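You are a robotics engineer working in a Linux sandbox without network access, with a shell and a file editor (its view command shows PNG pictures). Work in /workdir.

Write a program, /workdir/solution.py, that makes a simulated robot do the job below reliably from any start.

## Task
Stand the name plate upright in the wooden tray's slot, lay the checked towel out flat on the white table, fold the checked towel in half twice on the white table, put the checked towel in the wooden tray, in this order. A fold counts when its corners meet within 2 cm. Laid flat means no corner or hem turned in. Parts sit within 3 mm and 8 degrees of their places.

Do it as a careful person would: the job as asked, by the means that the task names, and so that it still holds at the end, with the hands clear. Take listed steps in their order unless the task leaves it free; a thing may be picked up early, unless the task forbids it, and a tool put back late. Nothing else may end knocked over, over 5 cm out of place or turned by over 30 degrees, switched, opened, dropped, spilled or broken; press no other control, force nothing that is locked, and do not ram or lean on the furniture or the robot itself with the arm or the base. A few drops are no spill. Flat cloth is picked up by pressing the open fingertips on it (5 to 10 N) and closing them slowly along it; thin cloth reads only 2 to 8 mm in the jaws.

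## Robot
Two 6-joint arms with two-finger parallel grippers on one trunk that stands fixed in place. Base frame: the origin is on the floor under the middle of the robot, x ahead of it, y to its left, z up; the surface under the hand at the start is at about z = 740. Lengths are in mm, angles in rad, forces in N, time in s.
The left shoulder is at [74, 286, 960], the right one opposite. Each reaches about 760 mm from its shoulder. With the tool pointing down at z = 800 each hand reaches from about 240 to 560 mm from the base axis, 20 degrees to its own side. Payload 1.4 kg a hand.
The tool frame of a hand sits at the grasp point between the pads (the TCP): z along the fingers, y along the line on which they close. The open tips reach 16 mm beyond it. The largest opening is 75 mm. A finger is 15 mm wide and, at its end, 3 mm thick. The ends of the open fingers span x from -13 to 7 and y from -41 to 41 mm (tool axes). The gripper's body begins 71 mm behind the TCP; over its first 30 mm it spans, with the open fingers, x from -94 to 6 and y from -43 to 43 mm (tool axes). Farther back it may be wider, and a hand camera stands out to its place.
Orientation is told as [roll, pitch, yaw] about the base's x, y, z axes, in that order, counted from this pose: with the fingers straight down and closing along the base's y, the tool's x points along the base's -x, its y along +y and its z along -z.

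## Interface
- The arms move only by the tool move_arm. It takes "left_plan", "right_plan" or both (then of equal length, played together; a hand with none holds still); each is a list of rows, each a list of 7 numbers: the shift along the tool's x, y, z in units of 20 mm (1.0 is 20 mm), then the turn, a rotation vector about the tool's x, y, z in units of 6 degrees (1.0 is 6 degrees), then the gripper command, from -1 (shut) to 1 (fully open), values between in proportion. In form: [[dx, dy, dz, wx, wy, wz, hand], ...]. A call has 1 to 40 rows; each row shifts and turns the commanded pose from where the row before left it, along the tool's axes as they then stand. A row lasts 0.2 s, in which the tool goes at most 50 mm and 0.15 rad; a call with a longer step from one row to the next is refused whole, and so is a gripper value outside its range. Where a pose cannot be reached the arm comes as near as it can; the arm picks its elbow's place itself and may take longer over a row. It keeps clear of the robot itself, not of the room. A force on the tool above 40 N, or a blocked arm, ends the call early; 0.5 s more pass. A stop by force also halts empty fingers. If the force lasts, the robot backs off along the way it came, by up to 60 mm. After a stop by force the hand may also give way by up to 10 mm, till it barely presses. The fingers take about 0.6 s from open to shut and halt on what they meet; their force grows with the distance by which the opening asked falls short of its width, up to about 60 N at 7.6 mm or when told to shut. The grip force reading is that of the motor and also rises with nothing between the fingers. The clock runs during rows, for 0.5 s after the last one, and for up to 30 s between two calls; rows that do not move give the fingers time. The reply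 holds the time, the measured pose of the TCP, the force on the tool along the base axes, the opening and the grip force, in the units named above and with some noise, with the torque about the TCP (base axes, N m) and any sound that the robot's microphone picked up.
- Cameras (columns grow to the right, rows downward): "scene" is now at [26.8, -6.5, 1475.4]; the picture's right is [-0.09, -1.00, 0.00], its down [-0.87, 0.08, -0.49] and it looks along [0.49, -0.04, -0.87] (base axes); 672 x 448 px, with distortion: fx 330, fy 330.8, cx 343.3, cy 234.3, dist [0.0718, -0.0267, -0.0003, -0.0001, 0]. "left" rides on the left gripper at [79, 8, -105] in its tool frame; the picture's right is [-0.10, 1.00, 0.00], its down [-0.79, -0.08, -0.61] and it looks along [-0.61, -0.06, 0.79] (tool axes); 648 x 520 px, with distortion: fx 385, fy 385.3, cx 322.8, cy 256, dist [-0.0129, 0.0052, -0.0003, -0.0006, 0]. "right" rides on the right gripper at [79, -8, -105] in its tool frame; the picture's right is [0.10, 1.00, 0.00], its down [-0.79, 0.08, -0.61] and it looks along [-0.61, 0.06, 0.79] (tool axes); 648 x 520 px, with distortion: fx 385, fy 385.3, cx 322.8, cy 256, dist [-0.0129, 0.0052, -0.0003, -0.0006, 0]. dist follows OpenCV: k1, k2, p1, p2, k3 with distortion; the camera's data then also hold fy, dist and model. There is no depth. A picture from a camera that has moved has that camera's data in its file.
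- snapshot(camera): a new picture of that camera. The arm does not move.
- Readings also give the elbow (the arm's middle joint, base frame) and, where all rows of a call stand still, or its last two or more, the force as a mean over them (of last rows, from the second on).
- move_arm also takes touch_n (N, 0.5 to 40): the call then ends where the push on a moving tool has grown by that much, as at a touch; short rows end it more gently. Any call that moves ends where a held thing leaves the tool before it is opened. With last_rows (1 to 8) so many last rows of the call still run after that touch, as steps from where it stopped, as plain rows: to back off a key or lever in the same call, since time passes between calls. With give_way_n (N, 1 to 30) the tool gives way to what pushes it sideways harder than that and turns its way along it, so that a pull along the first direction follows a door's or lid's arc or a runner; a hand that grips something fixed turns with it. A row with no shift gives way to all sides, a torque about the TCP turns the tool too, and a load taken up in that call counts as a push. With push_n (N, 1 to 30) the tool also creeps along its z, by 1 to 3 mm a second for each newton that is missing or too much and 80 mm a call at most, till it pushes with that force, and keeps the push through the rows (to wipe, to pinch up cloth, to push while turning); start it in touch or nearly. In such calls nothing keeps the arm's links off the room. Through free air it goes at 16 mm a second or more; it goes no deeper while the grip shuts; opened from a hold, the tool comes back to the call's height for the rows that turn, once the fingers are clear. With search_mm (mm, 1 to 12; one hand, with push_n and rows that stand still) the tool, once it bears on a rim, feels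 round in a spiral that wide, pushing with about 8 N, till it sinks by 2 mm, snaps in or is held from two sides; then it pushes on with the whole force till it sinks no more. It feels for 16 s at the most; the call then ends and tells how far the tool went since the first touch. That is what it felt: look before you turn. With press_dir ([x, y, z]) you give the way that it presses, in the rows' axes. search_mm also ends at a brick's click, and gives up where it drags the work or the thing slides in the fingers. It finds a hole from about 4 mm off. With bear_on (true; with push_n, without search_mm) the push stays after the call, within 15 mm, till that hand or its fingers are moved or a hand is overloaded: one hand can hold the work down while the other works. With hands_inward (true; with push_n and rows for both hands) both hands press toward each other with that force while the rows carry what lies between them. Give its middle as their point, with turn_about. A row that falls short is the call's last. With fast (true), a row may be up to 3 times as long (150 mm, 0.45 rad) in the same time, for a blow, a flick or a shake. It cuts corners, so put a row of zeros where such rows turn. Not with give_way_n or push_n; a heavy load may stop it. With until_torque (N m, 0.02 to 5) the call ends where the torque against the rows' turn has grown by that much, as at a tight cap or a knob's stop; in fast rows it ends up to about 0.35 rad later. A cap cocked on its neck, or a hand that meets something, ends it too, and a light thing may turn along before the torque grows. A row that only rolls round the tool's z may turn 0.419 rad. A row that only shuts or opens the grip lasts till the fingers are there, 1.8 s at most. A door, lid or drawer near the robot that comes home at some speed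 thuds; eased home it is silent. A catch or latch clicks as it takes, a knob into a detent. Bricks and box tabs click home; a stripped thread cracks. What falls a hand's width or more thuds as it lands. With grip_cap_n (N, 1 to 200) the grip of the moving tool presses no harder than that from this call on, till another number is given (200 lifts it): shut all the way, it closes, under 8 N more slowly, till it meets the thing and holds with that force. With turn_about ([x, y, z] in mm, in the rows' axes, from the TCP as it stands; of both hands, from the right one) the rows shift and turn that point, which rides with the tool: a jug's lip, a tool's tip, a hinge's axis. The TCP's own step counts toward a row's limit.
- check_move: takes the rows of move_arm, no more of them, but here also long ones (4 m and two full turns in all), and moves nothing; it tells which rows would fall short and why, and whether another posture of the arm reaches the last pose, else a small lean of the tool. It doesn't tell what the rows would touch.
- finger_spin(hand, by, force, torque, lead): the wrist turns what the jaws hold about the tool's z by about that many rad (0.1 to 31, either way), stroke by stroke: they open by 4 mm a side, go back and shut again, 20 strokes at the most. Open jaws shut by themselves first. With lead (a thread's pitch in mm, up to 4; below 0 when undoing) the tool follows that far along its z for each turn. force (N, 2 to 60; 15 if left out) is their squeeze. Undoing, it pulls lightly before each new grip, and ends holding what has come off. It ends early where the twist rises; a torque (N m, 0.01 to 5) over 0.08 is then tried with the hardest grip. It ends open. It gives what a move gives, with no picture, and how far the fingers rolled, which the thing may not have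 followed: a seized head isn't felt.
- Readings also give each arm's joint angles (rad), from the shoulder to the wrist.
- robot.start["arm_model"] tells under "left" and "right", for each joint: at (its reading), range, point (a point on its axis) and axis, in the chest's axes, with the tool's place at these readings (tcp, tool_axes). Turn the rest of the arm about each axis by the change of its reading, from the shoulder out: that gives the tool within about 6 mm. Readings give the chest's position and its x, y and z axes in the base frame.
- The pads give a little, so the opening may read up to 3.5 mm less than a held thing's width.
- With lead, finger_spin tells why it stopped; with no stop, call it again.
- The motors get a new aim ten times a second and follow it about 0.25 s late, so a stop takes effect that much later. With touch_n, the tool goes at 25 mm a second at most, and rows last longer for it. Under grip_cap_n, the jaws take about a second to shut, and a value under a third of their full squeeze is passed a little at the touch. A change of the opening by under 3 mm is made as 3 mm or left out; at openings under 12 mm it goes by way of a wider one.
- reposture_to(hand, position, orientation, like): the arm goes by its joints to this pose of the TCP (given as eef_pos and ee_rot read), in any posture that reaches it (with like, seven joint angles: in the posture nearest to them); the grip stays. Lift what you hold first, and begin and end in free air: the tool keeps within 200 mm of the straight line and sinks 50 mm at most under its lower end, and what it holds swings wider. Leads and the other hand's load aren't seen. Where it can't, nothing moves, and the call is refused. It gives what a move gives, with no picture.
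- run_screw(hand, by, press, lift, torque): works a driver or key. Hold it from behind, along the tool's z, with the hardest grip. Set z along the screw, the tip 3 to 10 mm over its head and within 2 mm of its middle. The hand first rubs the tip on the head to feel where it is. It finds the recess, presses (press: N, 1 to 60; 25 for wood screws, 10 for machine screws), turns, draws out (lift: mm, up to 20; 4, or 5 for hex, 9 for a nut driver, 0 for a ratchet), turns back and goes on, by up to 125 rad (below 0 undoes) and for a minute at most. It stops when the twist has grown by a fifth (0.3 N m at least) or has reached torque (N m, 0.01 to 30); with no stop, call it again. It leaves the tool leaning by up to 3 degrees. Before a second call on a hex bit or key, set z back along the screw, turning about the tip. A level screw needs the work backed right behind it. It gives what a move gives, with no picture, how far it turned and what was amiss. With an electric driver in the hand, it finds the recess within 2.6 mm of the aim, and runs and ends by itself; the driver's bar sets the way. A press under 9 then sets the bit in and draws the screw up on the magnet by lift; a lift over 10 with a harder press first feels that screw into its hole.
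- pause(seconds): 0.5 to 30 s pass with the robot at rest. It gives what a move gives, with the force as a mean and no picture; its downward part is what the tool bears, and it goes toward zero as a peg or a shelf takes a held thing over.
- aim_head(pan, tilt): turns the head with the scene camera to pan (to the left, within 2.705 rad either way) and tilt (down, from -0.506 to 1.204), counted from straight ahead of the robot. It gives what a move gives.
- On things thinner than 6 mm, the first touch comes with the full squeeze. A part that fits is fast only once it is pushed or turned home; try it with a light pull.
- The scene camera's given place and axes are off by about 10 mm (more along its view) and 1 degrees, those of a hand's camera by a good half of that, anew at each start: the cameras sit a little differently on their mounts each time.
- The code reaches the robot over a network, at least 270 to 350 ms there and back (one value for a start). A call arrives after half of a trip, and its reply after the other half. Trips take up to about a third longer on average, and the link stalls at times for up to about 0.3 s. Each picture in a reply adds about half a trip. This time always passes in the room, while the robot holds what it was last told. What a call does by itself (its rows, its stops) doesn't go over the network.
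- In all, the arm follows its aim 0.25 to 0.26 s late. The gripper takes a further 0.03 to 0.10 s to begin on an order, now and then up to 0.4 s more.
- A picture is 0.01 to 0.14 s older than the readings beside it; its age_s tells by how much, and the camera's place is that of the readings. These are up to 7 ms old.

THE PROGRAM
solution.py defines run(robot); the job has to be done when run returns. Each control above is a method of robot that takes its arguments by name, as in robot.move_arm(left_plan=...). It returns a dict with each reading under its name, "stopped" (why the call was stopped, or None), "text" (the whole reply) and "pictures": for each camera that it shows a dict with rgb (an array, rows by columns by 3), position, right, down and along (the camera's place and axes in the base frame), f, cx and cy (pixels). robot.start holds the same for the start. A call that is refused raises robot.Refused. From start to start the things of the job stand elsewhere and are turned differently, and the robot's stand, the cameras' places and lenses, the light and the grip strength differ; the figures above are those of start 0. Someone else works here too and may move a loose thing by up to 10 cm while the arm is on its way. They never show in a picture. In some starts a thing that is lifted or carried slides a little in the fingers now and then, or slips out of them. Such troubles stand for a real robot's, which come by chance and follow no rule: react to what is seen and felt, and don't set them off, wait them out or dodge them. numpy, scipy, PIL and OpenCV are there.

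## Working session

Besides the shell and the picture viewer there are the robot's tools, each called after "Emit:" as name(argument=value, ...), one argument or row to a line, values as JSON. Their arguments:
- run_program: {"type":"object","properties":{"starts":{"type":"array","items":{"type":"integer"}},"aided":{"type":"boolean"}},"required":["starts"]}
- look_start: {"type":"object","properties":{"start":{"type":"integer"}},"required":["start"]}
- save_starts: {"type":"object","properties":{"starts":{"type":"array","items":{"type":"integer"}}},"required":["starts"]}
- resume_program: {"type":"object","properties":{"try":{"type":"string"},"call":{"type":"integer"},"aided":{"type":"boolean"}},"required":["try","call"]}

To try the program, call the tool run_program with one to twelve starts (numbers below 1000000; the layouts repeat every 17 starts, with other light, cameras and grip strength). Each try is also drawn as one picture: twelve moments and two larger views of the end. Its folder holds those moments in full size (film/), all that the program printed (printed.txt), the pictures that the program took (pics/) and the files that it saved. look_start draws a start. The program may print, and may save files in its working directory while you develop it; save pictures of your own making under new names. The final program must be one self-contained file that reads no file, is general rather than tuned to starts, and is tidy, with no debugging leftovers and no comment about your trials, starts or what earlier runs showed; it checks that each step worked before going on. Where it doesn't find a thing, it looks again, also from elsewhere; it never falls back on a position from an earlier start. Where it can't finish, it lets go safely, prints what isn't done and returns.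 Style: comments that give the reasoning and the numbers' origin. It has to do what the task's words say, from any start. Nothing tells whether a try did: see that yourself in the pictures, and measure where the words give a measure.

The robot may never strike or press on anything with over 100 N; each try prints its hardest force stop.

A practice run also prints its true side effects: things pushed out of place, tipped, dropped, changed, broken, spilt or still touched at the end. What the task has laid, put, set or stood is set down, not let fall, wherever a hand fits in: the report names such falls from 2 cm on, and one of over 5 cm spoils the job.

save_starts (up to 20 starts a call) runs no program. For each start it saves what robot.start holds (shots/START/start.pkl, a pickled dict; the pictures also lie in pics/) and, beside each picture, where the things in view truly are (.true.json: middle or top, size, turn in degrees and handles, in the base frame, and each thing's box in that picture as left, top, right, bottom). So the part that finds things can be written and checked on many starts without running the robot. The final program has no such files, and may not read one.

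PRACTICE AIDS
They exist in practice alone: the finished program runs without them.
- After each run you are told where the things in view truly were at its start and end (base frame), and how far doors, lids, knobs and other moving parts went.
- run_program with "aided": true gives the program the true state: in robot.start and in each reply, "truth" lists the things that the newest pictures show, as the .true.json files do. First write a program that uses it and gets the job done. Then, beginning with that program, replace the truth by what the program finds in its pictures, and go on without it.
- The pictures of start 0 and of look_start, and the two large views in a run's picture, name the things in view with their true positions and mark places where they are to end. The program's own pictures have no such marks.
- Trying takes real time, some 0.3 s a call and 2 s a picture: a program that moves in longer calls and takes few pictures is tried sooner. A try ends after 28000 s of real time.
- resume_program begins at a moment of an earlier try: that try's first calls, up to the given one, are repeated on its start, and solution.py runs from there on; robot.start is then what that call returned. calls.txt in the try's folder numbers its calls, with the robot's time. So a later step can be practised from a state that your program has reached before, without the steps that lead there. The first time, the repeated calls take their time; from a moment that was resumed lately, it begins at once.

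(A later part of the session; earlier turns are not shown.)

```bash
cd /workdir && cat src/k_cloth.py src/l_flat.py
```

```text
# ---------------------------------------------------------------- handling cloth

PINCH_MM = 44.0          # narrower jaws raise too low a pleat to hold
HEM_GRIP = vec(14, 32)   # from the side and from the held hem: the sides then hang straight
LOW_Z = TABLE_Z + 15     # fingertips at the end of a lay-down
STRIP_Z = TABLE_Z + 45   # down to here the strip of cloth beyond the fingers hangs free
WIDE_SPAN = 260.0        # two grippers that face each other need this much

# Where to pinch, the heading along which the jaws are to close, and the heading toward the towel's middle.
Spot = namedtuple("Spot", "point closing inward")


class Lost(Exception):
    """The towel isn't in the hand, or not where it was seen: look again."""


class OutOfReach(Lost):
    """No pose of the hand gets to that spot."""


def both(angle):
    """A direction for the left hand and its mirror image for the right one."""
    return {hand: SIDE[hand] * np.radians(angle) for hand in HANDS}


def yaw_of(R):
    return heading(R[:, 1]) - np.pi / 2


def shifted(spot, shift):
    return spot._replace(point=spot.point + shift)


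def by_hand(spots):
    return dict(zip(HANDS, sorted(spots, key=lambda spot: -spot.point[1])))


def line_spots(sheet, v, inset):
    """The two grips on the line that lies v mm from the hem 0-1; their jaws close across it, toward a larger v."""
    frames = sheet.frames(vec((inset, v), (TOWEL[0] - inset, v)))
    return by_hand(Spot(frame[:2], frame[2] + np.pi / 2, frame[2] + turn) for frame, turn in zip(frames, (0, np.pi)))


def glide(start, end, high, low):
    """The way of a lay-down. It sinks at 45 degrees and then levels out, so that the hand outruns the cloth it pays out."""
    return [np.r_[start + s * (end - start), low + (high - low) * (1 - s) ** 1.4] for s in np.linspace(0, 1, 8)]


class ClothHands:
    """Pinches, stretches and lays down. The towel is stiff and keeps its creases. So the jaws close along
    its threads (a slanting crease turns a corner in), each hand turns with the cloth it holds, and cloth is
    always laid down trailing, which draws it flat."""

    def __init__(self, station):
        self.station, self.body = station, station.body
        self.holds = {}       # for each hand that holds cloth: the heading toward the towel's middle, counted from its yaw
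        for arm in self.body.arm.values():
            arm.floor = self.floor

    def floor(self, points):
        """The height of the table, the tray, the name plate or the robot's stand, with some room round them."""
        stand = (points[..., 0] < 170) & (np.abs(points[..., 1]) < 420)
        points = into(self.station.tray, points)
        tray, plate = (np.abs(points) < TRAY_HALF + 25).all(-1), (np.abs(points - (BOX_X, 0)) < (55, 75)).all(-1)
        return np.select([stand, plate, tray], [895, RIM_Z + 35, RIM_Z], TABLE_Z)

    def look(self):
        return self.station.look_at_table(self.holds)

    def room(self, half=TOWEL[0] / 2 + 40, wish=0.0):
        """The table's near and far x, and the y nearest to wish that has that much free table on both sides."""
        (near, right), (far, left) = self.station.table
        rim = out_of(self.station.tray, TRAY_HALF * SQUARE)[:, 1]
        right, left = (right, rim.min()) if self.station.near == "left" else (rim.max(), left)
        spare = min(half, (left - right) / 2)
        return near, far, float(np.clip(wish, right + spare, left - spare))

    def nearer_hand(self, point):
        return "left" if point[1] > 0 else "right"

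    def azimuth(self, hand, point):
        return heading(point - self.body.arm[hand].base[:2])

    def pinch_pose(self, hand, spot, slew=20):
        """Of the two yaws that close the jaws that way, the one whose camera looks at the cloth, if the arm allows."""
        low, high = self.station.table
        wish = heading(along(spot.inward) + 0.3 * along(self.azimuth(hand, spot.point) - SIDE[hand] * 0.5))
        yaw = wish + wrap(spot.closing + np.pi / 2 - wish, np.pi)
        if ((spot.point > low + 20) & (spot.point < high - 60)).all():
            for turn, off in ((0, 10), (np.pi, 10), (0, slew), (np.pi, slew)):
                pose = self.body.arm[hand].reach(at_height(spot.point, TABLE_Z), yaw + turn, 0.0, True, off)
                if pose is not None:
                    return pose
        raise OutOfReach("%s %s" % (hand, spot.point))

    def within_reach(self, spots):
        try:
            return all([self.pinch_pose(hand, spot) for hand, spot in spots.items()])
        except OutOfReach:
            return False

    def hover(self, poses, height, grip):
        self.body.move({h: (p + height * UP, R) for h, (p, R) in poses.items()}, by_joints=True, grip=grip)
        self.body.settle(poses)

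    def peer(self, spots, height):
        """Each hand's own view of its spot from that height; backing off keeps the spot between the fingers."""
        poses = {}
        for hand, spot in spots.items():
            p, R = self.pinch_pose(hand, spot, 60)
            p, arm = p + height * UP, self.body.arm[hand]
            back = p - 0.6 * (height - 30) * along(yaw_of(R))
            poses[hand] = (back, R) if arm.fits(back, R, 0.05) else (p, R) if arm.fits(p, R, 0.03) else (
                arm.reach(at_height(spot.point, TABLE_Z + height), yaw_of(R)))
            if poses[hand] is None:
                raise OutOfReach
        self.hover(poses, 0, 1.0)
        return {hand: Top(self.body.look(hand), self.station.table, self.station.tray) for hand in spots}

    def match(self, spots, top):
        """The scene camera is off by up to 20 mm, half the pattern's period. So each hand looks for the
        towel's outline from high up, and then for the checks round its spot. Returns the shifts and the close views."""
        shifts = dict.fromkeys(spots, vec(0, 0))
        for height, radius, reach in ((150, 240, 36), (30, 70, 14)):
            views = self.peer({h: shifted(spot, shifts[h]) for h, spot in spots.items()}, height)
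            for hand, close in views.items():
                shifts[hand], likeness = top.offset(close, spots[hand].point, shifts[hand], radius, reach)
                if likeness < 0.76:
                    raise Lost
        return shifts, views

    def take(self, spots, top):
        shifts = self.match(spots, top)[0]
        self.pinch({hand: shifted(spot, shifts[hand]) for hand, spot in spots.items()})

    def pressed(self, hand, p, R, less=0.0):
        """The aim that presses the fingertips down at that pose. The arm is the softer the farther it reaches. Fingertips
        that lie beyond the wrist would skid outward as it gives way, by about a fifth of that overhang."""
        arm = self.body.arm[hand]
        out = (p - arm.base) * (1, 1, 0)
        joints = arm.joints(p, R)
        if joints is None:
            raise OutOfReach
        overhang = (p + TIP * R[:, 2] - arm.points(joints)[2]) @ unit(out)
        return p - (PRESS - less + 0.06 * max(norm(out) - 420, -60)) * UP - 0.2 * max(overhang, 0) * unit(out), R

    def level(self, hands):
        """Half a degree of roll puts all the load on one fingertip, which then only drags the cloth. The
        torque (0.15 N m or more) tells which one, so each hand rolls till it turns round."""
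        body, sides = self.body, dict.fromkeys(hands, 0)
        for _ in range(5):
            goals = {}
            for hand, before in list(sides.items()):
                p, R = body.aim(hand)
                axis = unit(np.cross(UP, R[:, 1]))
                torque = axis @ body.now[hand + "_moment"]
                print("   level", hand[0], "%.2f" % torque)
                sides[hand] = side = np.sign(torque) * (abs(torque) > 0.08)
                if side:
                    axes = rot(np.radians(0.45 if side == -before else 0.9) * side * axis) @ R
                    goals[hand] = p + TIP * (R - axes)[:, 2], axes
                if side in (0, -before):
                    del sides[hand]
            if goals:
                body.move(goals, rest=int(bool(sides)))
            if not sides:
                return

    def press(self, poses, tolerance, more=0.0):
        """Presses the open fingertips down at these poses. The joints' friction sets them off by some mm; if that is
        too much, they try once more. Across the line on which they close, half as much again is allowed."""
        body, misses = self.body, dict.fromkeys(poses, np.zeros(3))
        for _ in range(2):
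            aims = {h: (p - misses[h], R) for h, (p, R) in poses.items()}
            body.move({h: [(p + 12 * UP, R), (p + 3 * UP, R), self.pressed(h, p, R, -more)] for h, (p, R) in aims.items()}, step=10, rest=1)
            misses = {h: np.clip(body.tip(h) - p - TIP * R[:, 2], -10, 10) * (1, 1, 0) for h, (p, R) in poses.items()}
            print("   miss", *misses.values())
            if all(max(abs(miss @ poses[h][1][:, 1]), norm(miss) / 1.5) < tolerance for h, miss in misses.items()):
                break
        self.level(poses)

    def pinch(self, spots, tolerance=8):
        """Presses the open fingertips on the cloth and closes them along it."""
        body = self.body
        poses = {hand: self.pinch_pose(hand, spot, 30) for hand, spot in spots.items()}
        self.hover(poses, np.clip(min(body.tip(hand)[2] for hand in spots) - TABLE_Z - 8, 22, 55), opening(PINCH_MM))
        self.press(poses, tolerance)
        felt = {h: (np.degrees(body.pose(h)[1][2, 1]), body.pose(h)[1][:, 0] @ body.now[h + "_moment"], body.tip(h)[2] - TABLE_Z, body.now[h + "_wrist_force"][2]) for h in poses}
        if body.jaws(poses, -1.0, rows=5):
            body.jaws(poses, -1.0, rows=2)          # a pleat that gives way can end the call early
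        body.move({h: (p + 16 * UP, R) for h, (p, R) in poses.items()}, step=14)
        for hand, (p, R) in poses.items():
            dev_pinch(body, hand, poses[hand], felt[hand])
            if body.width(hand) > 0.5:
                self.holds[hand] = spots[hand].inward - yaw_of(R)
        if any(hand not in self.holds for hand in spots):
            raise Lost

    def inward(self, hand):
        return yaw_of(self.body.aim(hand)[1]) + self.holds[hand]

    def carry(self, ways, step=30):
        """ways: for each hand a list of places for its fingertips, each with the heading that its cloth is to have there."""
        goals = {}
        for hand, way in ways.items():
            goals[hand] = [self.body.arm[hand].hold(tip, inward - self.holds[hand], *swing) for tip, inward, *swing in way]
            if any(pose is None for pose in goals[hand]):
                raise Lost("no hold %s %s" % (hand, way))
        stopped = self.body.move(goals, step=step, by_joints=True)
        if stopped: print("STOP", stopped[:70], {h: self.body.tip(h).round() for h in ways})
        if stopped or any(self.body.width(hand) < 0.3 for hand in ways):
            raise Lost

    def carry_pair(self, way, span, inward, swing=0.0):
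        """The fingers swing away from the robot by that angle along the way."""
        self.carry({h: [(middle + vec(0, SIDE[h] * span / 2, 0), inward[h], share * swing)
                        for middle, share in zip(way, np.linspace(0, 1, len(way)))] for h in HANDS}, 25)

    def stretch(self, middle, most, inward):
        """Lifts the towel, turns it square to the robot and moves the hands apart till it holds them back; returns that span."""
        body, ways = self.body, {}
        left, right = (body.tip(hand) for hand in HANDS)
        span, turn = min(max(norm(left - right) - 15, WIDE_SPAN), most - 8), heading(left - right) - np.pi / 2
        for hand in HANDS:
            ways[hand] = [(s * middle + (1 - s) * (left + right) / 2 + SIDE[hand] * span / 2 * along(np.pi / 2 + share * turn),
                           self.inward(hand) if share == 1 else inward[hand] + share * turn) for s, share in ((0.25, 1), (0.65, 0.5), (1, 0))]
        self.carry(ways)
        while True:
            lag = sum(SIDE[h] * (body.aim(h)[0] - body.pose(h)[0])[1] for h in HANDS)
            if lag > 12 or span >= most:
                print("  span %.0f lag %.0f" % (span, lag))
                return span - np.clip(lag - 6, 0, 20)
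            span = min(span + 22, most)
            self.carry_pair([middle], span, inward)

    def release(self, slides):
        """The fingertips open while they press on the table: that spreads the pleat again. Sliding
        meanwhile, they spread it to that side only."""
        body, lands, strokes, ups = self.body, {}, {}, {}
        for hand, slide in slides.items():
            p, R = body.aim(hand)
            p, R = body.arm[hand].reach(at_height(p + TIP * R[:, 2] + slide, TABLE_Z), yaw_of(R), 0.0, True, 40) or (p + slide, R)
            del self.holds[hand]
            down = self.pressed(hand, p, R, 6)[0]
            lands[hand], ups[hand] = [(p - slide + 8 * UP, R), (down - slide, R)], (p + 60 * UP, R)
            strokes[hand] = [(down - max(1 - s, 0) * slide, R, opening(min(s + 0.2, 1) * (PINCH_MM + 8)))
                             for s in np.linspace(0, 1.2, 7)]
        body.move(lands, step=9)
        body.play(strokes)
        body.move(ups, step=15)

    def let_go(self, hands):
        self.release(dict.fromkeys(hands, np.zeros(3)))

    def put_down(self):
        """Lowers whatever the hands still hold to the table and lets go; empty hands rise clear of it."""
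        body = self.body
        self.holds = {hand: hold for hand, hold in self.holds.items() if body.width(hand) > 0.3}
        tips = {hand: body.tip(hand) for hand in self.holds}
        if any(tip[2] > STRIP_Z + 15 for tip in tips.values()):
            near, _, y = self.room()
            shift = vec(max(near + 140, 400), y, 0) - np.mean(list(tips.values()), 0)
            for hand, tip in tips.items():
                tips[hand] = [body.arm[hand].hold(at_height(tip + shift, z), yaw_of(body.aim(hand)[1]))
                              for z in (max(tip[2], 1000), STRIP_Z)]
            body.move({hand: way for hand, way in tips.items() if all(way)}, step=25, by_joints=True)
        if self.holds:
            self.let_go(list(self.holds))
        low = {hand: body.pose(hand) for hand in HANDS if body.tip(hand)[2] < STRIP_Z}
        if low:
            self.hover(low, 50, 1.0)

    def lay_doubled(self, hanging, span, way, end, aside=0.0):
        """Both hands lift the towel by the line they hold and lay it down, going away from the robot (way = 1) or toward it,
        with that line at x = end. The part that leads ends underneath. The hems first brush along the table, which sweeps them back."""
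        y, run = self.room(wish=aside)[2], vec(way, 0)
        span = self.stretch(vec(450, y, TABLE_Z + hanging + 25), span, both(-90))
        start = vec(end, y) - (hanging + 20) * run
        brush = at_height(np.clip(start - V.get('brush', 120) * run, (240, -np.inf), (self.room()[1] - 60, np.inf)), TABLE_Z + hanging - 10)
        if way > 0:
< truncated lines 283-318 >
....pi / 4)


def clean_corners(sheets):
    return [corner.frame for sheet in sheets for corner in sheet.corners if corner.flaw < CLEAN]


def hem_spots(sheet, k, insets):
    """The two grips on the hem that starts at corner k, and how far apart they are on the cloth.
    A flap that is turned in may reach 30 mm farther than it shows."""
    first, last = HEM_GRIP[0] + insets + 30 * (insets > 0)
    span = TOWEL[k % 2] - first - last
    frames = sheet.frames(out_of(CORNERS[k], vec((first, HEM_GRIP[1]), (first + span, HEM_GRIP[1])))) + (0, 0, CORNERS[k][2])
    return [Spot(frame[:2], frame[2] + np.pi / 2, frame[2] + turn) for frame, turn in zip(frames, (np.pi / 4, 3 * np.pi / 4))], span


class Flattening(ClothHands):
    """Looks, does what helps most, and looks again."""

    def run(self):
        self.before, self.stalls, fetched = np.inf, 0, False       # before: the faults before the last pass
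        self.cornered = set()                                      # the hands whose last grip was on a true corner
        for _ in range(30):
            top = self.look()
            sheets = top.sheets()
            dev_state(self.body, sheets)
            try:
                if not top.cloth.any():
                    raise Lost
                if sheets and self.stalls < 2 and (result := self.improve(sheets, fetched)):
                    if result == "flat":
                        return sheets[0]
                else:
                    self.before, self.stalls = np.inf, 0
                    self.open_up(top, sheets, fetched)
                fetched = False
            except OutOfReach as lost:
                blame(lost)
                self.put_down()
                self.stalls += fetched
                fetched = True
                self.fetch(self.look())
            except Lost as lost:
                blame(lost)
                self.put_down()
                self.stalls += 1
        raise Trouble("the towel does not lie flat")

    def improve(self, sheets, fetched):
        """One step with a towel that shows some of a hem: returns "flat", "tried", or None if there is too little."""
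        sheet, near = sheets[0], self.room()[0]
        faults, before, self.before = sheet.faults().sum(), self.before, np.inf
        flawed = {k for k in range(4) if sheet.corners[k].flaw > CLEAN}
        if faults <= 6:
            for k in sorted(flawed | {sheet.white_corner(), (sheet.white_corner() + 2) % 4}):
                state = self.brush(sheet, k)
                if state != "open":
                    self.turn_over(sheet, k - k % 2) if state == "tucked" else self.hem_pass(sheet, k - k % 2, vec(0, 0))
                    return "tried"
            if faults <= 1 + len(flawed) and sheet.slack() < 12:
                if min(corner.frame[0] for corner in sheet.corners) < near:
                    raise OutOfReach
                return "flat"
        options = []
        for part in sheets[:2]:
            for k in (0, 2):
                insets = part.insets(k)
                spots, span = hem_spots(part, k, insets)
                run = spots[1].point - spots[0].point
                if min(span, norm(run)) >= HEM_SPAN and abs(run[0]) < 1.4 * abs(run[1]):
                    reached = self.within_reach(by_hand(spots))
                    if reached or not fetched:
                        options.append((span + 50 * reached - 0.1 * spots[0].point[0], part, k, insets))
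        if not options:
            return None
        _, part, k, insets = max(options, key=lambda option: option[0])
        print("  hem", k, insets)
        stalled = faults > 0.75 * before
        if stalled and part is sheet and not insets.any():
            self.turn_over(sheet, 2 - k)
        else:
            self.stalls = self.stalls + 1 if stalled else self.stalls * (before == np.inf)
            self.hem_pass(part, k, insets)
            self.before = faults
        return "tried"

    def fetch(self, top):
        """Drags the towel within better reach, or back from over the table's edge. Fingertips that only press leave no crease."""
        if not top.cloth.any():
            return
        points, (near, _, y) = top.inner(1), self.room()
        middle, front = points.mean(0), points[:, 0].min()
        shift = vec(near + 35 - front if front < near + 8 else max(415 - middle[0], max(near - 30, 245) - front), y - middle[1])
        shift[1] *= min(1, 40 / abs(shift[1] + 1e-9)) if top.share() < 0.45 and abs(shift[1]) < 330 else 1
        print("  fetch", shift)
        point = points[np.linalg.norm(points - middle - 50 * unit(shift), axis=1).argmin()]
        hand = self.nearer_hand(point + shift / 2)
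        try:
            poses = [self.pinch_pose(hand, Spot(place, self.azimuth(hand, point) + np.pi / 2, self.azimuth(hand, point)), 60)
                     for place in (point, point + shift)]
        except OutOfReach:
            return
        self.hover({hand: poses[0]}, 60, opening(60))
        self.body.move({hand: [self.pressed(hand, *pose, 6) for pose in poses] + [(poses[1][0] + 60 * UP, poses[1][1])]}, step=12)

    def inspect(self, hand, top, point, inward):
        """Looks closely at an end of the towel. Returns the frame of an open corner there, the close view, and the
        shift from the scene view to it; frame and shift are None where they don't show."""
        close = self.peer({hand: Spot(point, self.azimuth(hand, point) + np.pi / 2, inward)}, 70)[hand]
        frames = [frame for frame in clean_corners(close.sheets()) if norm(out_of(frame, (28, 28)) - point) < 60]
        shift, likeness = top.offset(close, point, vec(0, 0), 70, 18)
        return min(frames, key=lambda frame: norm(frame[:2] - point), default=None), close, shift if likeness > 0.6 else None

    def take_end(self, hand, top, ends):
        """Pinches the first of these ends that proves to be an open corner, or else the first within reach."""
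        plain = None
        for end in ends:
            point = top.within(end, 40)
            inward = heading(point - end)
            try:
                frame, close, shift = self.inspect(hand, top, point, inward)
            except OutOfReach:
                continue
            if frame is not None:       # the hem whose grip turns the wrist least
                ahead = self.azimuth(hand, point) - SIDE[hand] * 0.3
                print("  corner")
                self.cornered.add(hand)
                return self.pinch({hand: corner_spot(frame, ahead if np.cos(ahead - frame[2] - np.pi / 4) > 0 else ahead + np.pi)})
            if plain is None and shift is not None:
                plain = Spot(point + shift, inward + wrap(close.grain(point + shift) - inward, np.pi / 2), inward)
        if plain is None:
            raise OutOfReach
        if not self.within_reach({hand: plain}):
            plain = plain._replace(closing=plain.closing + np.pi / 2)
        self.cornered.discard(hand)
        self.pinch({hand: plain})

    def open_up(self, top, sheets, fetched):
        """From a heap to a roughly spread towel. It hangs from one corner and is laid down toward that
        hand's side; the other hand takes the end that trails, which is a corner or near one."""
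        hand, other = OTHER[self.station.near], self.station.near
        middle, side = top.inner(1).mean(0), SIDE[hand]
        if middle[0] > 475 and not fetched:
            raise OutOfReach
        corners = sorted((frame[:2] for frame in clean_corners(sheets)), key=lambda tip: -side * tip[1])
        self.take_end(hand, top, (corners + top.ends(lambda points: np.linalg.norm(points - middle, axis=1), 3))[:4])
        x = max(self.room()[0] + 130, 400)
        way = glide(vec(x, -side * 40), vec(x, side * 460), TABLE_Z + 515, LOW_Z)[:5]
        self.carry({hand: [(at_height(self.body.tip(hand), 900), self.inward(hand))] +
                    [(tip, -side * np.pi / 2) for tip in [way[0] + 15 * UP] + way[1:]]})
        for last in (False, True):
            top = self.look()
            dev_state(self.body, top.sheets())
            try:
                if not top.cloth.any():
                    raise Lost
                self.take_end(other, top, top.ends(lambda points: -side * points[:, 1], 1))
                break
            except Lost:
                if last:
                    raise
                self.hover({other: self.body.pose(other)}, 50, 1.0)
        self.spread()
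        for _ in range(3):
            if not self.swap():
                break
            self.spread()
        self.let_go(list(self.holds))

    def spread(self):
        """Stretches what the two hands hold and lays it down so that the free side, which comes out best, is the near one."""
        near, _, y = self.room(norm(TOWEL) / 2 + 15)
        span, end = self.stretch(vec(430, y, 1060), 500, both(-90)), max(near + 330, 565)
        self.carry_pair(glide(vec(end - 335, y), vec(end, y), 1050, TABLE_Z + 35), span, both(-90))

    def swap(self):
        """The spread towel shows further corners. One hand takes such a corner instead of what it holds, if that
        brings the two nearer to holding the ends of a long hem. Returns whether one did."""
        top, options = self.look(), []
        sheets = top.sheets()
        dev_state(self.body, sheets)
        for frame in clean_corners(sheets):
            for hand in HANDS:
                kept = self.body.tip(OTHER[hand])
                off, run = sorted(into(frame, kept))
                on_hem = -70 < off < 110
                # Seen from a corner, the next one is 290 mm off along a short hem and 400 along a long one.
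                long = run > (340 if OTHER[hand] in self.cornered else 260)
                spot = corner_spot(frame, heading(kept[:2] - frame[:2]))
                if ((long if on_hem else hand not in self.cornered and run > 220) and SIDE[hand] * (frame[1] - kept[1]) > 60
                        and self.within_reach({hand: spot})):
                    options.append(((hand not in self.cornered, on_hem * run), hand, frame))
        if not options:
            return False
        _, hand, seen = max(options, key=lambda option: option[0])
        print("  swap", hand, _, self.cornered)
        self.let_go([hand])
        frame, _, shift = self.inspect(hand, top, out_of(seen, (28, 28)), seen[2] + np.pi / 4)
        if frame is None and shift is None:
            return False
        frame = seen + np.r_[shift, 0] if frame is None else frame
        self.pinch({hand: corner_spot(frame, heading(self.body.tip(OTHER[hand])[:2] - frame[:2]))})
        self.cornered.add(hand)
        return True

    def hem_pass(self, sheet, k, insets):
        """Lifts the towel by a long hem, so that whatever is turned in can fall open, and lays it down with the
        same face up: going away from the robot (way = 1) if that is the far hem."""
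        spots, span = hem_spots(sheet, k, insets)
        hands = by_hand(spots)
        self.take(hands, sheet.top)
        near, far, y = self.room()
        way = 1 if hands["left"] is spots[1] else -1
        inward, y = both(-90 - 45 * way), y + way * (insets[0] - insets[1]) / 2
        high = TABLE_Z + 17 + min(np.hypot(TOWEL[1] - HEM_GRIP[1], insets.max()), 380)
        span = self.stretch(vec(450, y, high + 15), span + 12, inward)
        end = max(near + 275, 525) if way > 0 else max(near + 80, 325)
        start = end - 330 if way > 0 else min(far - 60, 700)
        self.carry_pair(glide(vec(start, y), vec(end, y), high, STRIP_Z), span, inward)
        self.set_down(vec(way, 0, 0))

    def set_down(self, out):
        """Lets go of a hem. The strip beyond the fingers hangs along them, so they swing
        outward first: it then lands pointing outward instead of being tucked under."""
        body, goals = self.body, {}
        for hand in self.holds:
            p, R = body.aim(hand)
            tips = p + TIP * R[:, 2], at_height(p + TIP * R[:, 2] + 13 * out, LOW_Z)
            for tilt in np.radians((35, 25, 15)):
                axes = rot(tilt * np.cross(out, UP)) @ tool_down(yaw_of(R))
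                poses = [(tip - TIP * axes[:, 2], axes) for tip in tips]
                if hand not in goals and all(body.arm[hand].fits(*pose) for pose in poses):
                    goals[hand] = poses
        if goals:
            body.move(goals, step=20, by_joints=True)
        self.release(dict.fromkeys(HANDS, 32 * out))

    def brush(self, sheet, k):
        """Looks closely at corner k. A small flap is too light to fall open, so the shut fingers stroke it
        outward and press it down. Returns "open", "brushed" or, if that didn't help, "tucked" (under)."""
        frame, body = sheet.corners[k].frame, self.body
        inward = frame[2] + np.pi / 4
        spot = Spot(out_of(frame, (16, 16)), inward, inward)
        hand = self.nearer_hand(spot.point - sheet.place(TOWEL / 2))
        shifts, views = self.match({hand: spot}, sheet.top)
        before = sheet.tip_ink(k, views[hand], shifts[hand])
        if before > 0.45:
            return "open"
        p, R = self.pinch_pose(hand, shifted(spot, shifts[hand] - 10 * along(inward)[:2]), 60)
        inside = p + 65 * along(inward)
        body.move({hand: (inside + 45 * UP, R)}, grip=-1.0, rest=1)
        body.move({hand: [(inside + 5 * UP, R), (p + 5 * UP, R), (p - 10 * UP, R), (p + 30 * UP, R)]}, step=9)
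        close = self.peer({hand: shifted(spot, shifts[hand])}, 30)[hand]
        after = sheet.tip_ink(k, close, sheet.top.offset(close, spot.point, shifts[hand], 70, 14)[0])
        return "tucked" if after < min(before + 0.15, 0.35) else "brushed"

    def turn_over(self, sheet, hem):
        """What is tucked under stays so however the towel is laid down. A fold off the middle brings the
        underside of that hem into the open, 100 mm wide; a pass from there leaves the towel turned over."""
        near = self.room()[0]
        way = 1 if sheet.place(vec(TOWEL[0] / 2, hem * TOWEL[1] / 2))[0] > sheet.place(TOWEL / 2)[0] else -1
        print("  turn over", hem, way)
        self.take(line_spots(sheet, TOWEL[1] / 2 + 50 * (1 - hem), HEM_GRIP[0]), sheet.top)
        self.lay_doubled(TOWEL[1] / 2 + 50, TOWEL[0] - 16, way, max(near + 225, 510) if way > 0 else max(near + 50, 310))
        top = self.look()
        reds = top.reds()
        sheets = top.sheets(reds[way * reds[:, 0] < (way * reds[:, 0]).min() + 70]) if len(reds) else []
        dev_state(self.body, sheets)
        if not sheets:
            raise Lost
        sheet = sheets[0]
        hem = min((0, 2), key=lambda k: np.abs(sheet.on_cloth[:, 1] - k * TOWEL[1] / 2).mean())
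        insets = sheet.insets(hem)
        for k in range(2):
            if insets[k] <= 3 * CHECK and (sheet.corners[hem + k].flaw > CLEAN or hem + k == sheet.white_corner()):
                self.brush(sheet, hem + k)
                insets[k] = 0
        if hem_spots(sheet, hem, insets)[1] >= HEM_SPAN:
            self.hem_pass(sheet, hem, insets)
```

```bash
cd /workdir && cat src/j_job.py
```

```text
# ---------------------------------------------------------------- the robot at the table

PRESS = 16.0               # the soft arm turns this overtravel into the 5 to 10 N that a pinch needs
HEAD_TILT = 1.05           # with the head straight, the scene camera then sees the whole table


class Station:
    """The robot with calibrated cameras, and where the tray stands."""

    def __init__(self, robot):
        self.robot, self.body = robot, Body(robot)
        self.tray = self.table = self.near = self.surveyed = None

    def park(self, hands=HANDS):
        """Beside the table's near corners the arms hide nothing from the scene camera."""
        goals = {h: (vec(250, SIDE[h] * 520, 980), tool_down(SIDE[h] * np.pi / 4)) for h in hands}
        goals = {h: goal for h, goal in goals.items() if norm(self.body.aim(h)[0] - goal[0]) > 15}
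        if goals:
            self.body.move(goals, step=45, by_joints=True)
            self.body.settle(goals)

    def hand_view(self, hand, tip, yaw, lean=0.0):
        pose = self.body.arm[hand].reach(tip, np.radians(yaw), np.radians(lean))
        if pose is None:
            return None
        self.body.move({hand: pose}, step=45, by_joints=True, grip=1.0)
        return self.body.look(hand)

    def head_view(self, pan=0.0):
        self.robot.aim_head(pan=float(pan), tilt=HEAD_TILT)
        return self.body.look("scene")

    def find_tray(self):
        """With the head straight first, then turned to either side."""
        for pan in (0.0, -0.6, 0.6, -0.3):
            view = self.head_view(pan)
            tray = tray_pose(view)
            if tray is not None:
                return tray, view
        raise Trouble("the wooden tray is not to be seen")

    def survey(self):
        """Shows the tray to all three cameras and calibrates them on it. Turning the head brings the
        tray to the part of the scene picture where the towel will be."""
        self.park()
        for _ in range(3):
            tray, first = self.find_tray()
            x, y, side = tray[0], tray[1], np.sign(tray[1])
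            self.near = "left" if side > 0 else "right"
            far = OTHER[self.near]
            views = [first] + [self.head_view(heading(tray) + side * turn) for turn in (-0.1, 0.45)]
            self.robot.aim_head(pan=0.0, tilt=HEAD_TILT)
            views += [self.hand_view(far, vec(min(x - 110, 380), side * min(abs(y) - 340, 40), 880), 0),   # for the fingertips
                      self.hand_view(far, vec(min(x - 130, 370), side * min(abs(y) - 170, 130), 1020), side * 50, 10),
                      self.hand_view(far, vec(min(x - 20, 450), side * min(abs(y) - 220, 130), 980), side * 90, 15)]
            self.park([far])
            views += [self.hand_view(self.near, vec(x - 110, y - side * 300, 880), -side * 10),
                      self.hand_view(self.near, vec(x - 80, y - side * 50, 930), side * 90),
                      self.hand_view(self.near, vec(x - 130, y, 840), 0, -15),
                      self.hand_view(self.near, vec(x - 130, y, 950), 0)]
            self.park([self.near])
            if norm((self.find_tray()[0] - tray) * (1, 1, 150)) > 5:
                continue                                    # it was moved meanwhile
            self.surveyed = [view for view in views if view is not None], tray
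            self.tray, agreeing = calibrate(self.body, *self.surveyed)
            if len(agreeing) >= 6 and len(set(agreeing)) == 3:
                self.table = find_table(self.body.correct(first), self.tray)
                return
        raise Trouble("the cameras do not agree on the tray")

    def look_at_table(self, holding=()):
        """The table from above, with the free hands out of the way. The tray may have been moved."""
        self.park([hand for hand in HANDS if hand not in holding])
        view = self.body.look("scene")
        tray = None if holding else tray_pose(view)
        if tray is not None:
            self.tray = tray
        return Top(view, self.table, self.tray)

    def feel_table(self):
        """A pinch needs both fingertips level within a degree, which the cameras alone don't give. So
        each hand bears on the bare table with one fingertip and then the other, in two directions."""
        body, touches = self.body, []
        for hand in HANDS:
            base = body.arm[hand].base[:2]
            for _ in range(3):
                spots = self.look_at_table().bare(70)
                spots = spots[(np.linalg.norm(spots - base, axis=1) < 450) & (spots[:, 0] > 280)]
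                if not len(spots):
                    break
                spot = spots[np.linalg.norm(spots - vec(420, SIDE[hand] * 150), axis=1).argmin()]
                felt = []
                for yaw in (0.0, -SIDE[hand] * np.pi / 2):
                    for side in (-1, 1):
                        R = tool_down(yaw, 0.0, side * np.radians(-5))
                        p = at_height(spot, TABLE_Z) - TIP * R[:, 2]
                        if side < 0:
                            body.move({hand: (p + 45 * UP, R)}, by_joints=True, grip=1.0)
                        body.move({hand: [(p + 12 * UP, R)] * (side < 0) + [(p - PRESS * UP, R)]}, step=9, rest=2)
                        felt.append((hand, side, body.reading(hand)))
                    body.move({hand: (p + 60 * UP, R)}, step=20)
                if np.linalg.norm(self.look_at_table().bare(50) - spot, axis=1).min() < 5:    # and it still is bare
                    touches += felt
                    break
        calibrate(body, *self.surveyed, touches)

    def clear(self, hand, poses, grip):
        """Whether the arm passes these poses without meeting a limit or the robot's stand."""
        if min(self.body.arm[hand].margin(*pose) for pose in poses) < 0.1:
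            return False
        rows, (p0, R0) = [], self.body.told[hand]
        for p, R in (self.body.arm[hand].read(*pose) for pose in poses):
            rows.append([float(v) for v in np.r_[R0.T @ (p - p0) / ROW_MM, rotvec(R0.T @ R) / ROW_RAD, grip]])
            p0, R0 = p, R
        return "fall short" not in self.robot.check_move(**{hand + "_plan": rows})["text"]


# ---------------------------------------------------------------- step 1: the name plate

SURE = 0.55                # the lettering scores 0.7 to 0.9, other things under 0.4
PAD = vec(-3, 0, 8)        # the middle of the pads' last 16 mm, tool axes
PLATE_GRIP = vec(0, 0, 16)     # 12 mm under the top edge: the fingertips stay above the slot's box
SPARE = vec(3, 0, 0)           # room for the last corrections


class PlateWork:
    """The plate is held by its two narrow edges: so the hand gets to it even under the stand's
    overhang, and its camera sees the plate's foot and the slot together."""

    def __init__(self, station):
        self.station, self.body, self.hand = station, station.body, station.near

    def run(self):
        plate = None
        for _ in range(5):
            held, plate = self.pick_up(plate or self.search()), None
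            if held is None:
                continue
            if abs(held[1][0, 2]) > np.sin(np.radians(19)):
                plate = self.stand_down(held)       # the camera sees it edge-on: take it anew in the open
            elif self.insert(held):
                return
        raise Trouble("the name plate does not stand in its slot")

    def search(self):
        """Looks along the strip before the tray, then along the rest of the table."""
        x, y, side = self.station.tray[0], self.station.tray[1], SIDE[self.hand]
        for back, aside in ((110, 110), (110, 20), (110, -70), (150, 60), (150, -30), (60, 200), (150, 200),
                            (110, -160), (0, 110), (0, 200), (110, 300), (0, 300), (110, 400), (0, 400)):
            view = self.station.hand_view(self.hand, vec(max(x - back, 270), y - side * aside, 865), side * 90)
            score, plate = (0, None) if view is None else Lettering(view).find()
            if score > SURE:
                facing_ahead = self.body.arm[self.hand].reach(self.body.tip(self.hand) + 10 * UP, 0.0, -0.2)
                self.body.move({self.hand: facing_ahead}, by_joints=True)
                return plate
        raise Trouble("the name plate is not to be seen")

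    def pose_at(self, plate, lean, away, up):
        """The grasp pose with that lean (degrees), shifted away from the robot and up; None if the
        arm can't get there."""
        yaw = wrap(heading(plate[1][:, 1]) - self.station.tray[2], np.pi) + self.station.tray[2]
        R = tool_down(yaw, np.radians(lean))
        p = plate[0] + plate[1] @ PLATE_GRIP - R @ PAD + vec(away, 0, up)
        way = [p + vec(50, 0, 30), p - 30 * R[:, 2] - SPARE, p - SPARE]
        return (p, R) if self.station.clear(self.hand, [(point, R) for point in way], 1.0) else None

    def look_closely(self, plate):
        """From the robot's side or, where the stand is in the way, from behind."""
        for option in ((-15, 10, 37), (-39, 64, 30), (0, 0, 38)):
            pose = self.pose_at(plate, *option)
            if pose is not None:
                way = [(pose[0] + (40, 0, 20), pose[1])] if norm(self.body.aim(self.hand)[0] - pose[0]) > 70 else []
                self.body.move({self.hand: way + [pose]}, step=30, by_joints=True, rest=1)
                score, seen = Lettering(self.body.look(self.hand)).find()
                print("hover %.2f" % score, seen and seen[0] - plate[0])
                if score > SURE:
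                    return seen
        return None

    def shift(self, by, **options):
        p, R = self.body.aim(self.hand)
        self.body.move({self.hand: (p + by, R)}, **options)

    def pick_up(self, plate):
        """Returns the plate's pose in tool axes, or None if it isn't in the hand."""
        body, hand = self.body, self.hand
        for _ in range(3):                          # till two looks agree: the plate may be moved meanwhile
            before, plate = plate, self.look_closely(plate)
            if plate is None:
                self.shift(vec(40, 0, 25))
                return None
            if norm(plate[0] - before[0]) < 10:
                break
        # Leaning the hand away from the robot, and taking the plate lower, keeps it clear of the stand.
        options = (-15, 0, 0), (-15, 4, 0), (-33, 0, -8), (-39, 4, -16), (-5, 0, 0), (10, 0, 0)
        poses = (self.pose_at(plate, *option) for option in options)
        p, R = next((pose for pose in poses if pose is not None), (None, None))
        if p is None:
            raise Trouble("the name plate is out of reach")
        body.approach(hand, (p, R), -R[:, 2], (36, 27, 0))
        body.jaws([hand], opening(2 * PLATE_HALF[0] - 10), rows=8)
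        body.jaws([hand], -1.0, rows=1, rest=1)
        p, R = body.pose(hand)
        held = R.T @ (plate[0] - p) * (1, 0, 1), R.T @ plate[1]
        if not self.holding():
            body.jaws([hand], 1.0)
        self.shift(-42 * R[:, 2], step=12)
        if not self.holding():
            self.shift(vec(40, 0, 20))
            return None
        return held

    def holding(self):
        return abs(self.body.width(self.hand) - 2 * PLATE_HALF[0] + 1.5) < 4

    def carry_pose(self, held, foot, yaw):
        """The hand's pose that holds the plate upright across yaw, with its foot's middle at foot."""
        across = heading((self.body.pose(self.hand)[1] @ held[1])[:, 1])
        R = rot(UP * (across + wrap(yaw - across, np.pi) - np.pi / 2)) @ held[1].T
        return foot + PLATE_HALF[2] * UP - R @ held[0], R

    def let_go(self):
        """Stops pressing, opens, and draws the fingers out along their length."""
        (p, R), (aim, _) = self.body.pose(self.hand), self.body.aim(self.hand)
        self.shift((p - aim) * (1, 1, 0.7))
        self.body.jaws([self.hand], 1.0)
        self.shift(-45 * R[:, 2], step=15)

    def stand_down(self, held):
        """Stands the plate on the table in front of the slot and returns its pose."""
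        tray = self.station.tray
        foot = np.r_[out_of(tray, (BOX_X - 38, 0)), TABLE_Z]
        goal = self.carry_pose(held, foot, tray[2])
        self.body.move({self.hand: (goal[0] + 38 * UP, goal[1])}, step=15)
        self.body.approach(self.hand, goal, UP, (12, 6, -7))
        self.let_go()
        return standing_plate(*foot[:2], tray[2] - np.pi / 2)

    def sight(self, held):
        """Holds the plate just behind the slot, where one picture shows both: the camera's errors then
        cancel. Returns the plate's pose in the hand and the slot's, or None for the slot."""
        body, hand, tray = self.body, self.hand, self.station.tray
        mouth = np.r_[out_of(tray, (BOX_X, 0)), BOX_Z]
        for behind in (36, 44):
            body.move({hand: self.carry_pose(held, mouth + behind * along(tray[2]) + 14 * UP, tray[2])}, step=20, rest=1)
            view = body.look(hand)
            p, R = view.tool
            plate, slot = find_held_plate(view, (p + R @ held[0], R @ held[1])), find_slot(view, tray)
            print("slot", slot and (slot[0] - mouth, np.degrees(slot[1] - tray[2]).round(1)), "plate", plate and (R.T @ (plate[0] - p) - held[0], np.degrees(rotvec(held[1].T @ R.T @ plate[1]))))
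            if plate is not None:
                held = R.T @ (plate[0] - p), R.T @ plate[1]
                if slot is not None:
                    break
        return held, slot

    def enter(self, held, slot):
        """Lowers the plate into the slot; True if it is in. From 9 mm on it can't topple any more,
        and pulling it out askew could lift the light tray."""
        body, hand = self.body, self.hand
        goal = self.carry_pose(held, *slot)
        body.move({hand: (goal[0] + 17 * UP, goal[1])}, step=12)
        body.approach(hand, goal, UP, (12, 8, 4))
        print("off", body.pose(hand)[0] - goal[0])

        def depth():
            return goal[0][2] - body.pose(hand)[0][2]

        # The soft arm turns 8 mm of overtravel into about 4 N: light enough to slide the foot about on the rim.
        self.shift(-12 * UP, step=3, rest=1)
        p, R = body.aim(hand)
        print("depth %.1f" % depth())
        for aside in (0, 3.5, -3.5):
            if depth() < 4:
                sweep = [(p + rot(UP * slot[1]) @ vec(ahead, aside, 0), R) for ahead in (-5, 5, 0)]
                body.move({hand: sweep}, step=1.2, rest=1)
                print("sweep %.1f" % depth())
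        if depth() >= 4:
            self.shift(-(SLOT_DEPTH - 2) * UP, step=4, rest=1)
        print("in %.1f" % depth())
        return depth() > 9

    def insert(self, held):
        body, hand = self.body, self.hand
        for _ in range(5):
            held, slot = self.sight(held)
            if not self.holding():
                return False
            if slot is None:                          # the tray has been moved
                self.shift(80 * UP)
                self.station.park([hand])
                self.station.tray = self.station.find_tray()[0]
                body.move({hand: self.carry_pose(held, at_height(self.station.tray, 880) - (110, 0, 0),
                                                 self.station.tray[2])}, by_joints=True)
            elif self.enter(held, slot):
                self.let_go()
                return self.seated(slot)
            else:
                body.move({hand: self.carry_pose(held, slot[0] + 16 * UP, slot[1])}, step=8)
        raise Trouble("the name plate does not go into the slot")

    def seated(self, slot):
        """The lettering must show where it is when the plate stands on the slot's floor."""
        def pose_of(x, y, yaw):
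            return vec(x, y, slot[0][2] - SLOT_DEPTH + PLATE_HALF[2]), rot(UP * yaw)

        lettering = Lettering(self.body.look(self.hand))
        score, plate = lettering.refine(pose_of, np.r_[slot[0][:2], slot[1] - np.pi / 2])
        print("seated %.2f" % score, plate[0] - slot[0])
        return score > SURE and norm((plate[0] - slot[0])[:2]) < 6
```

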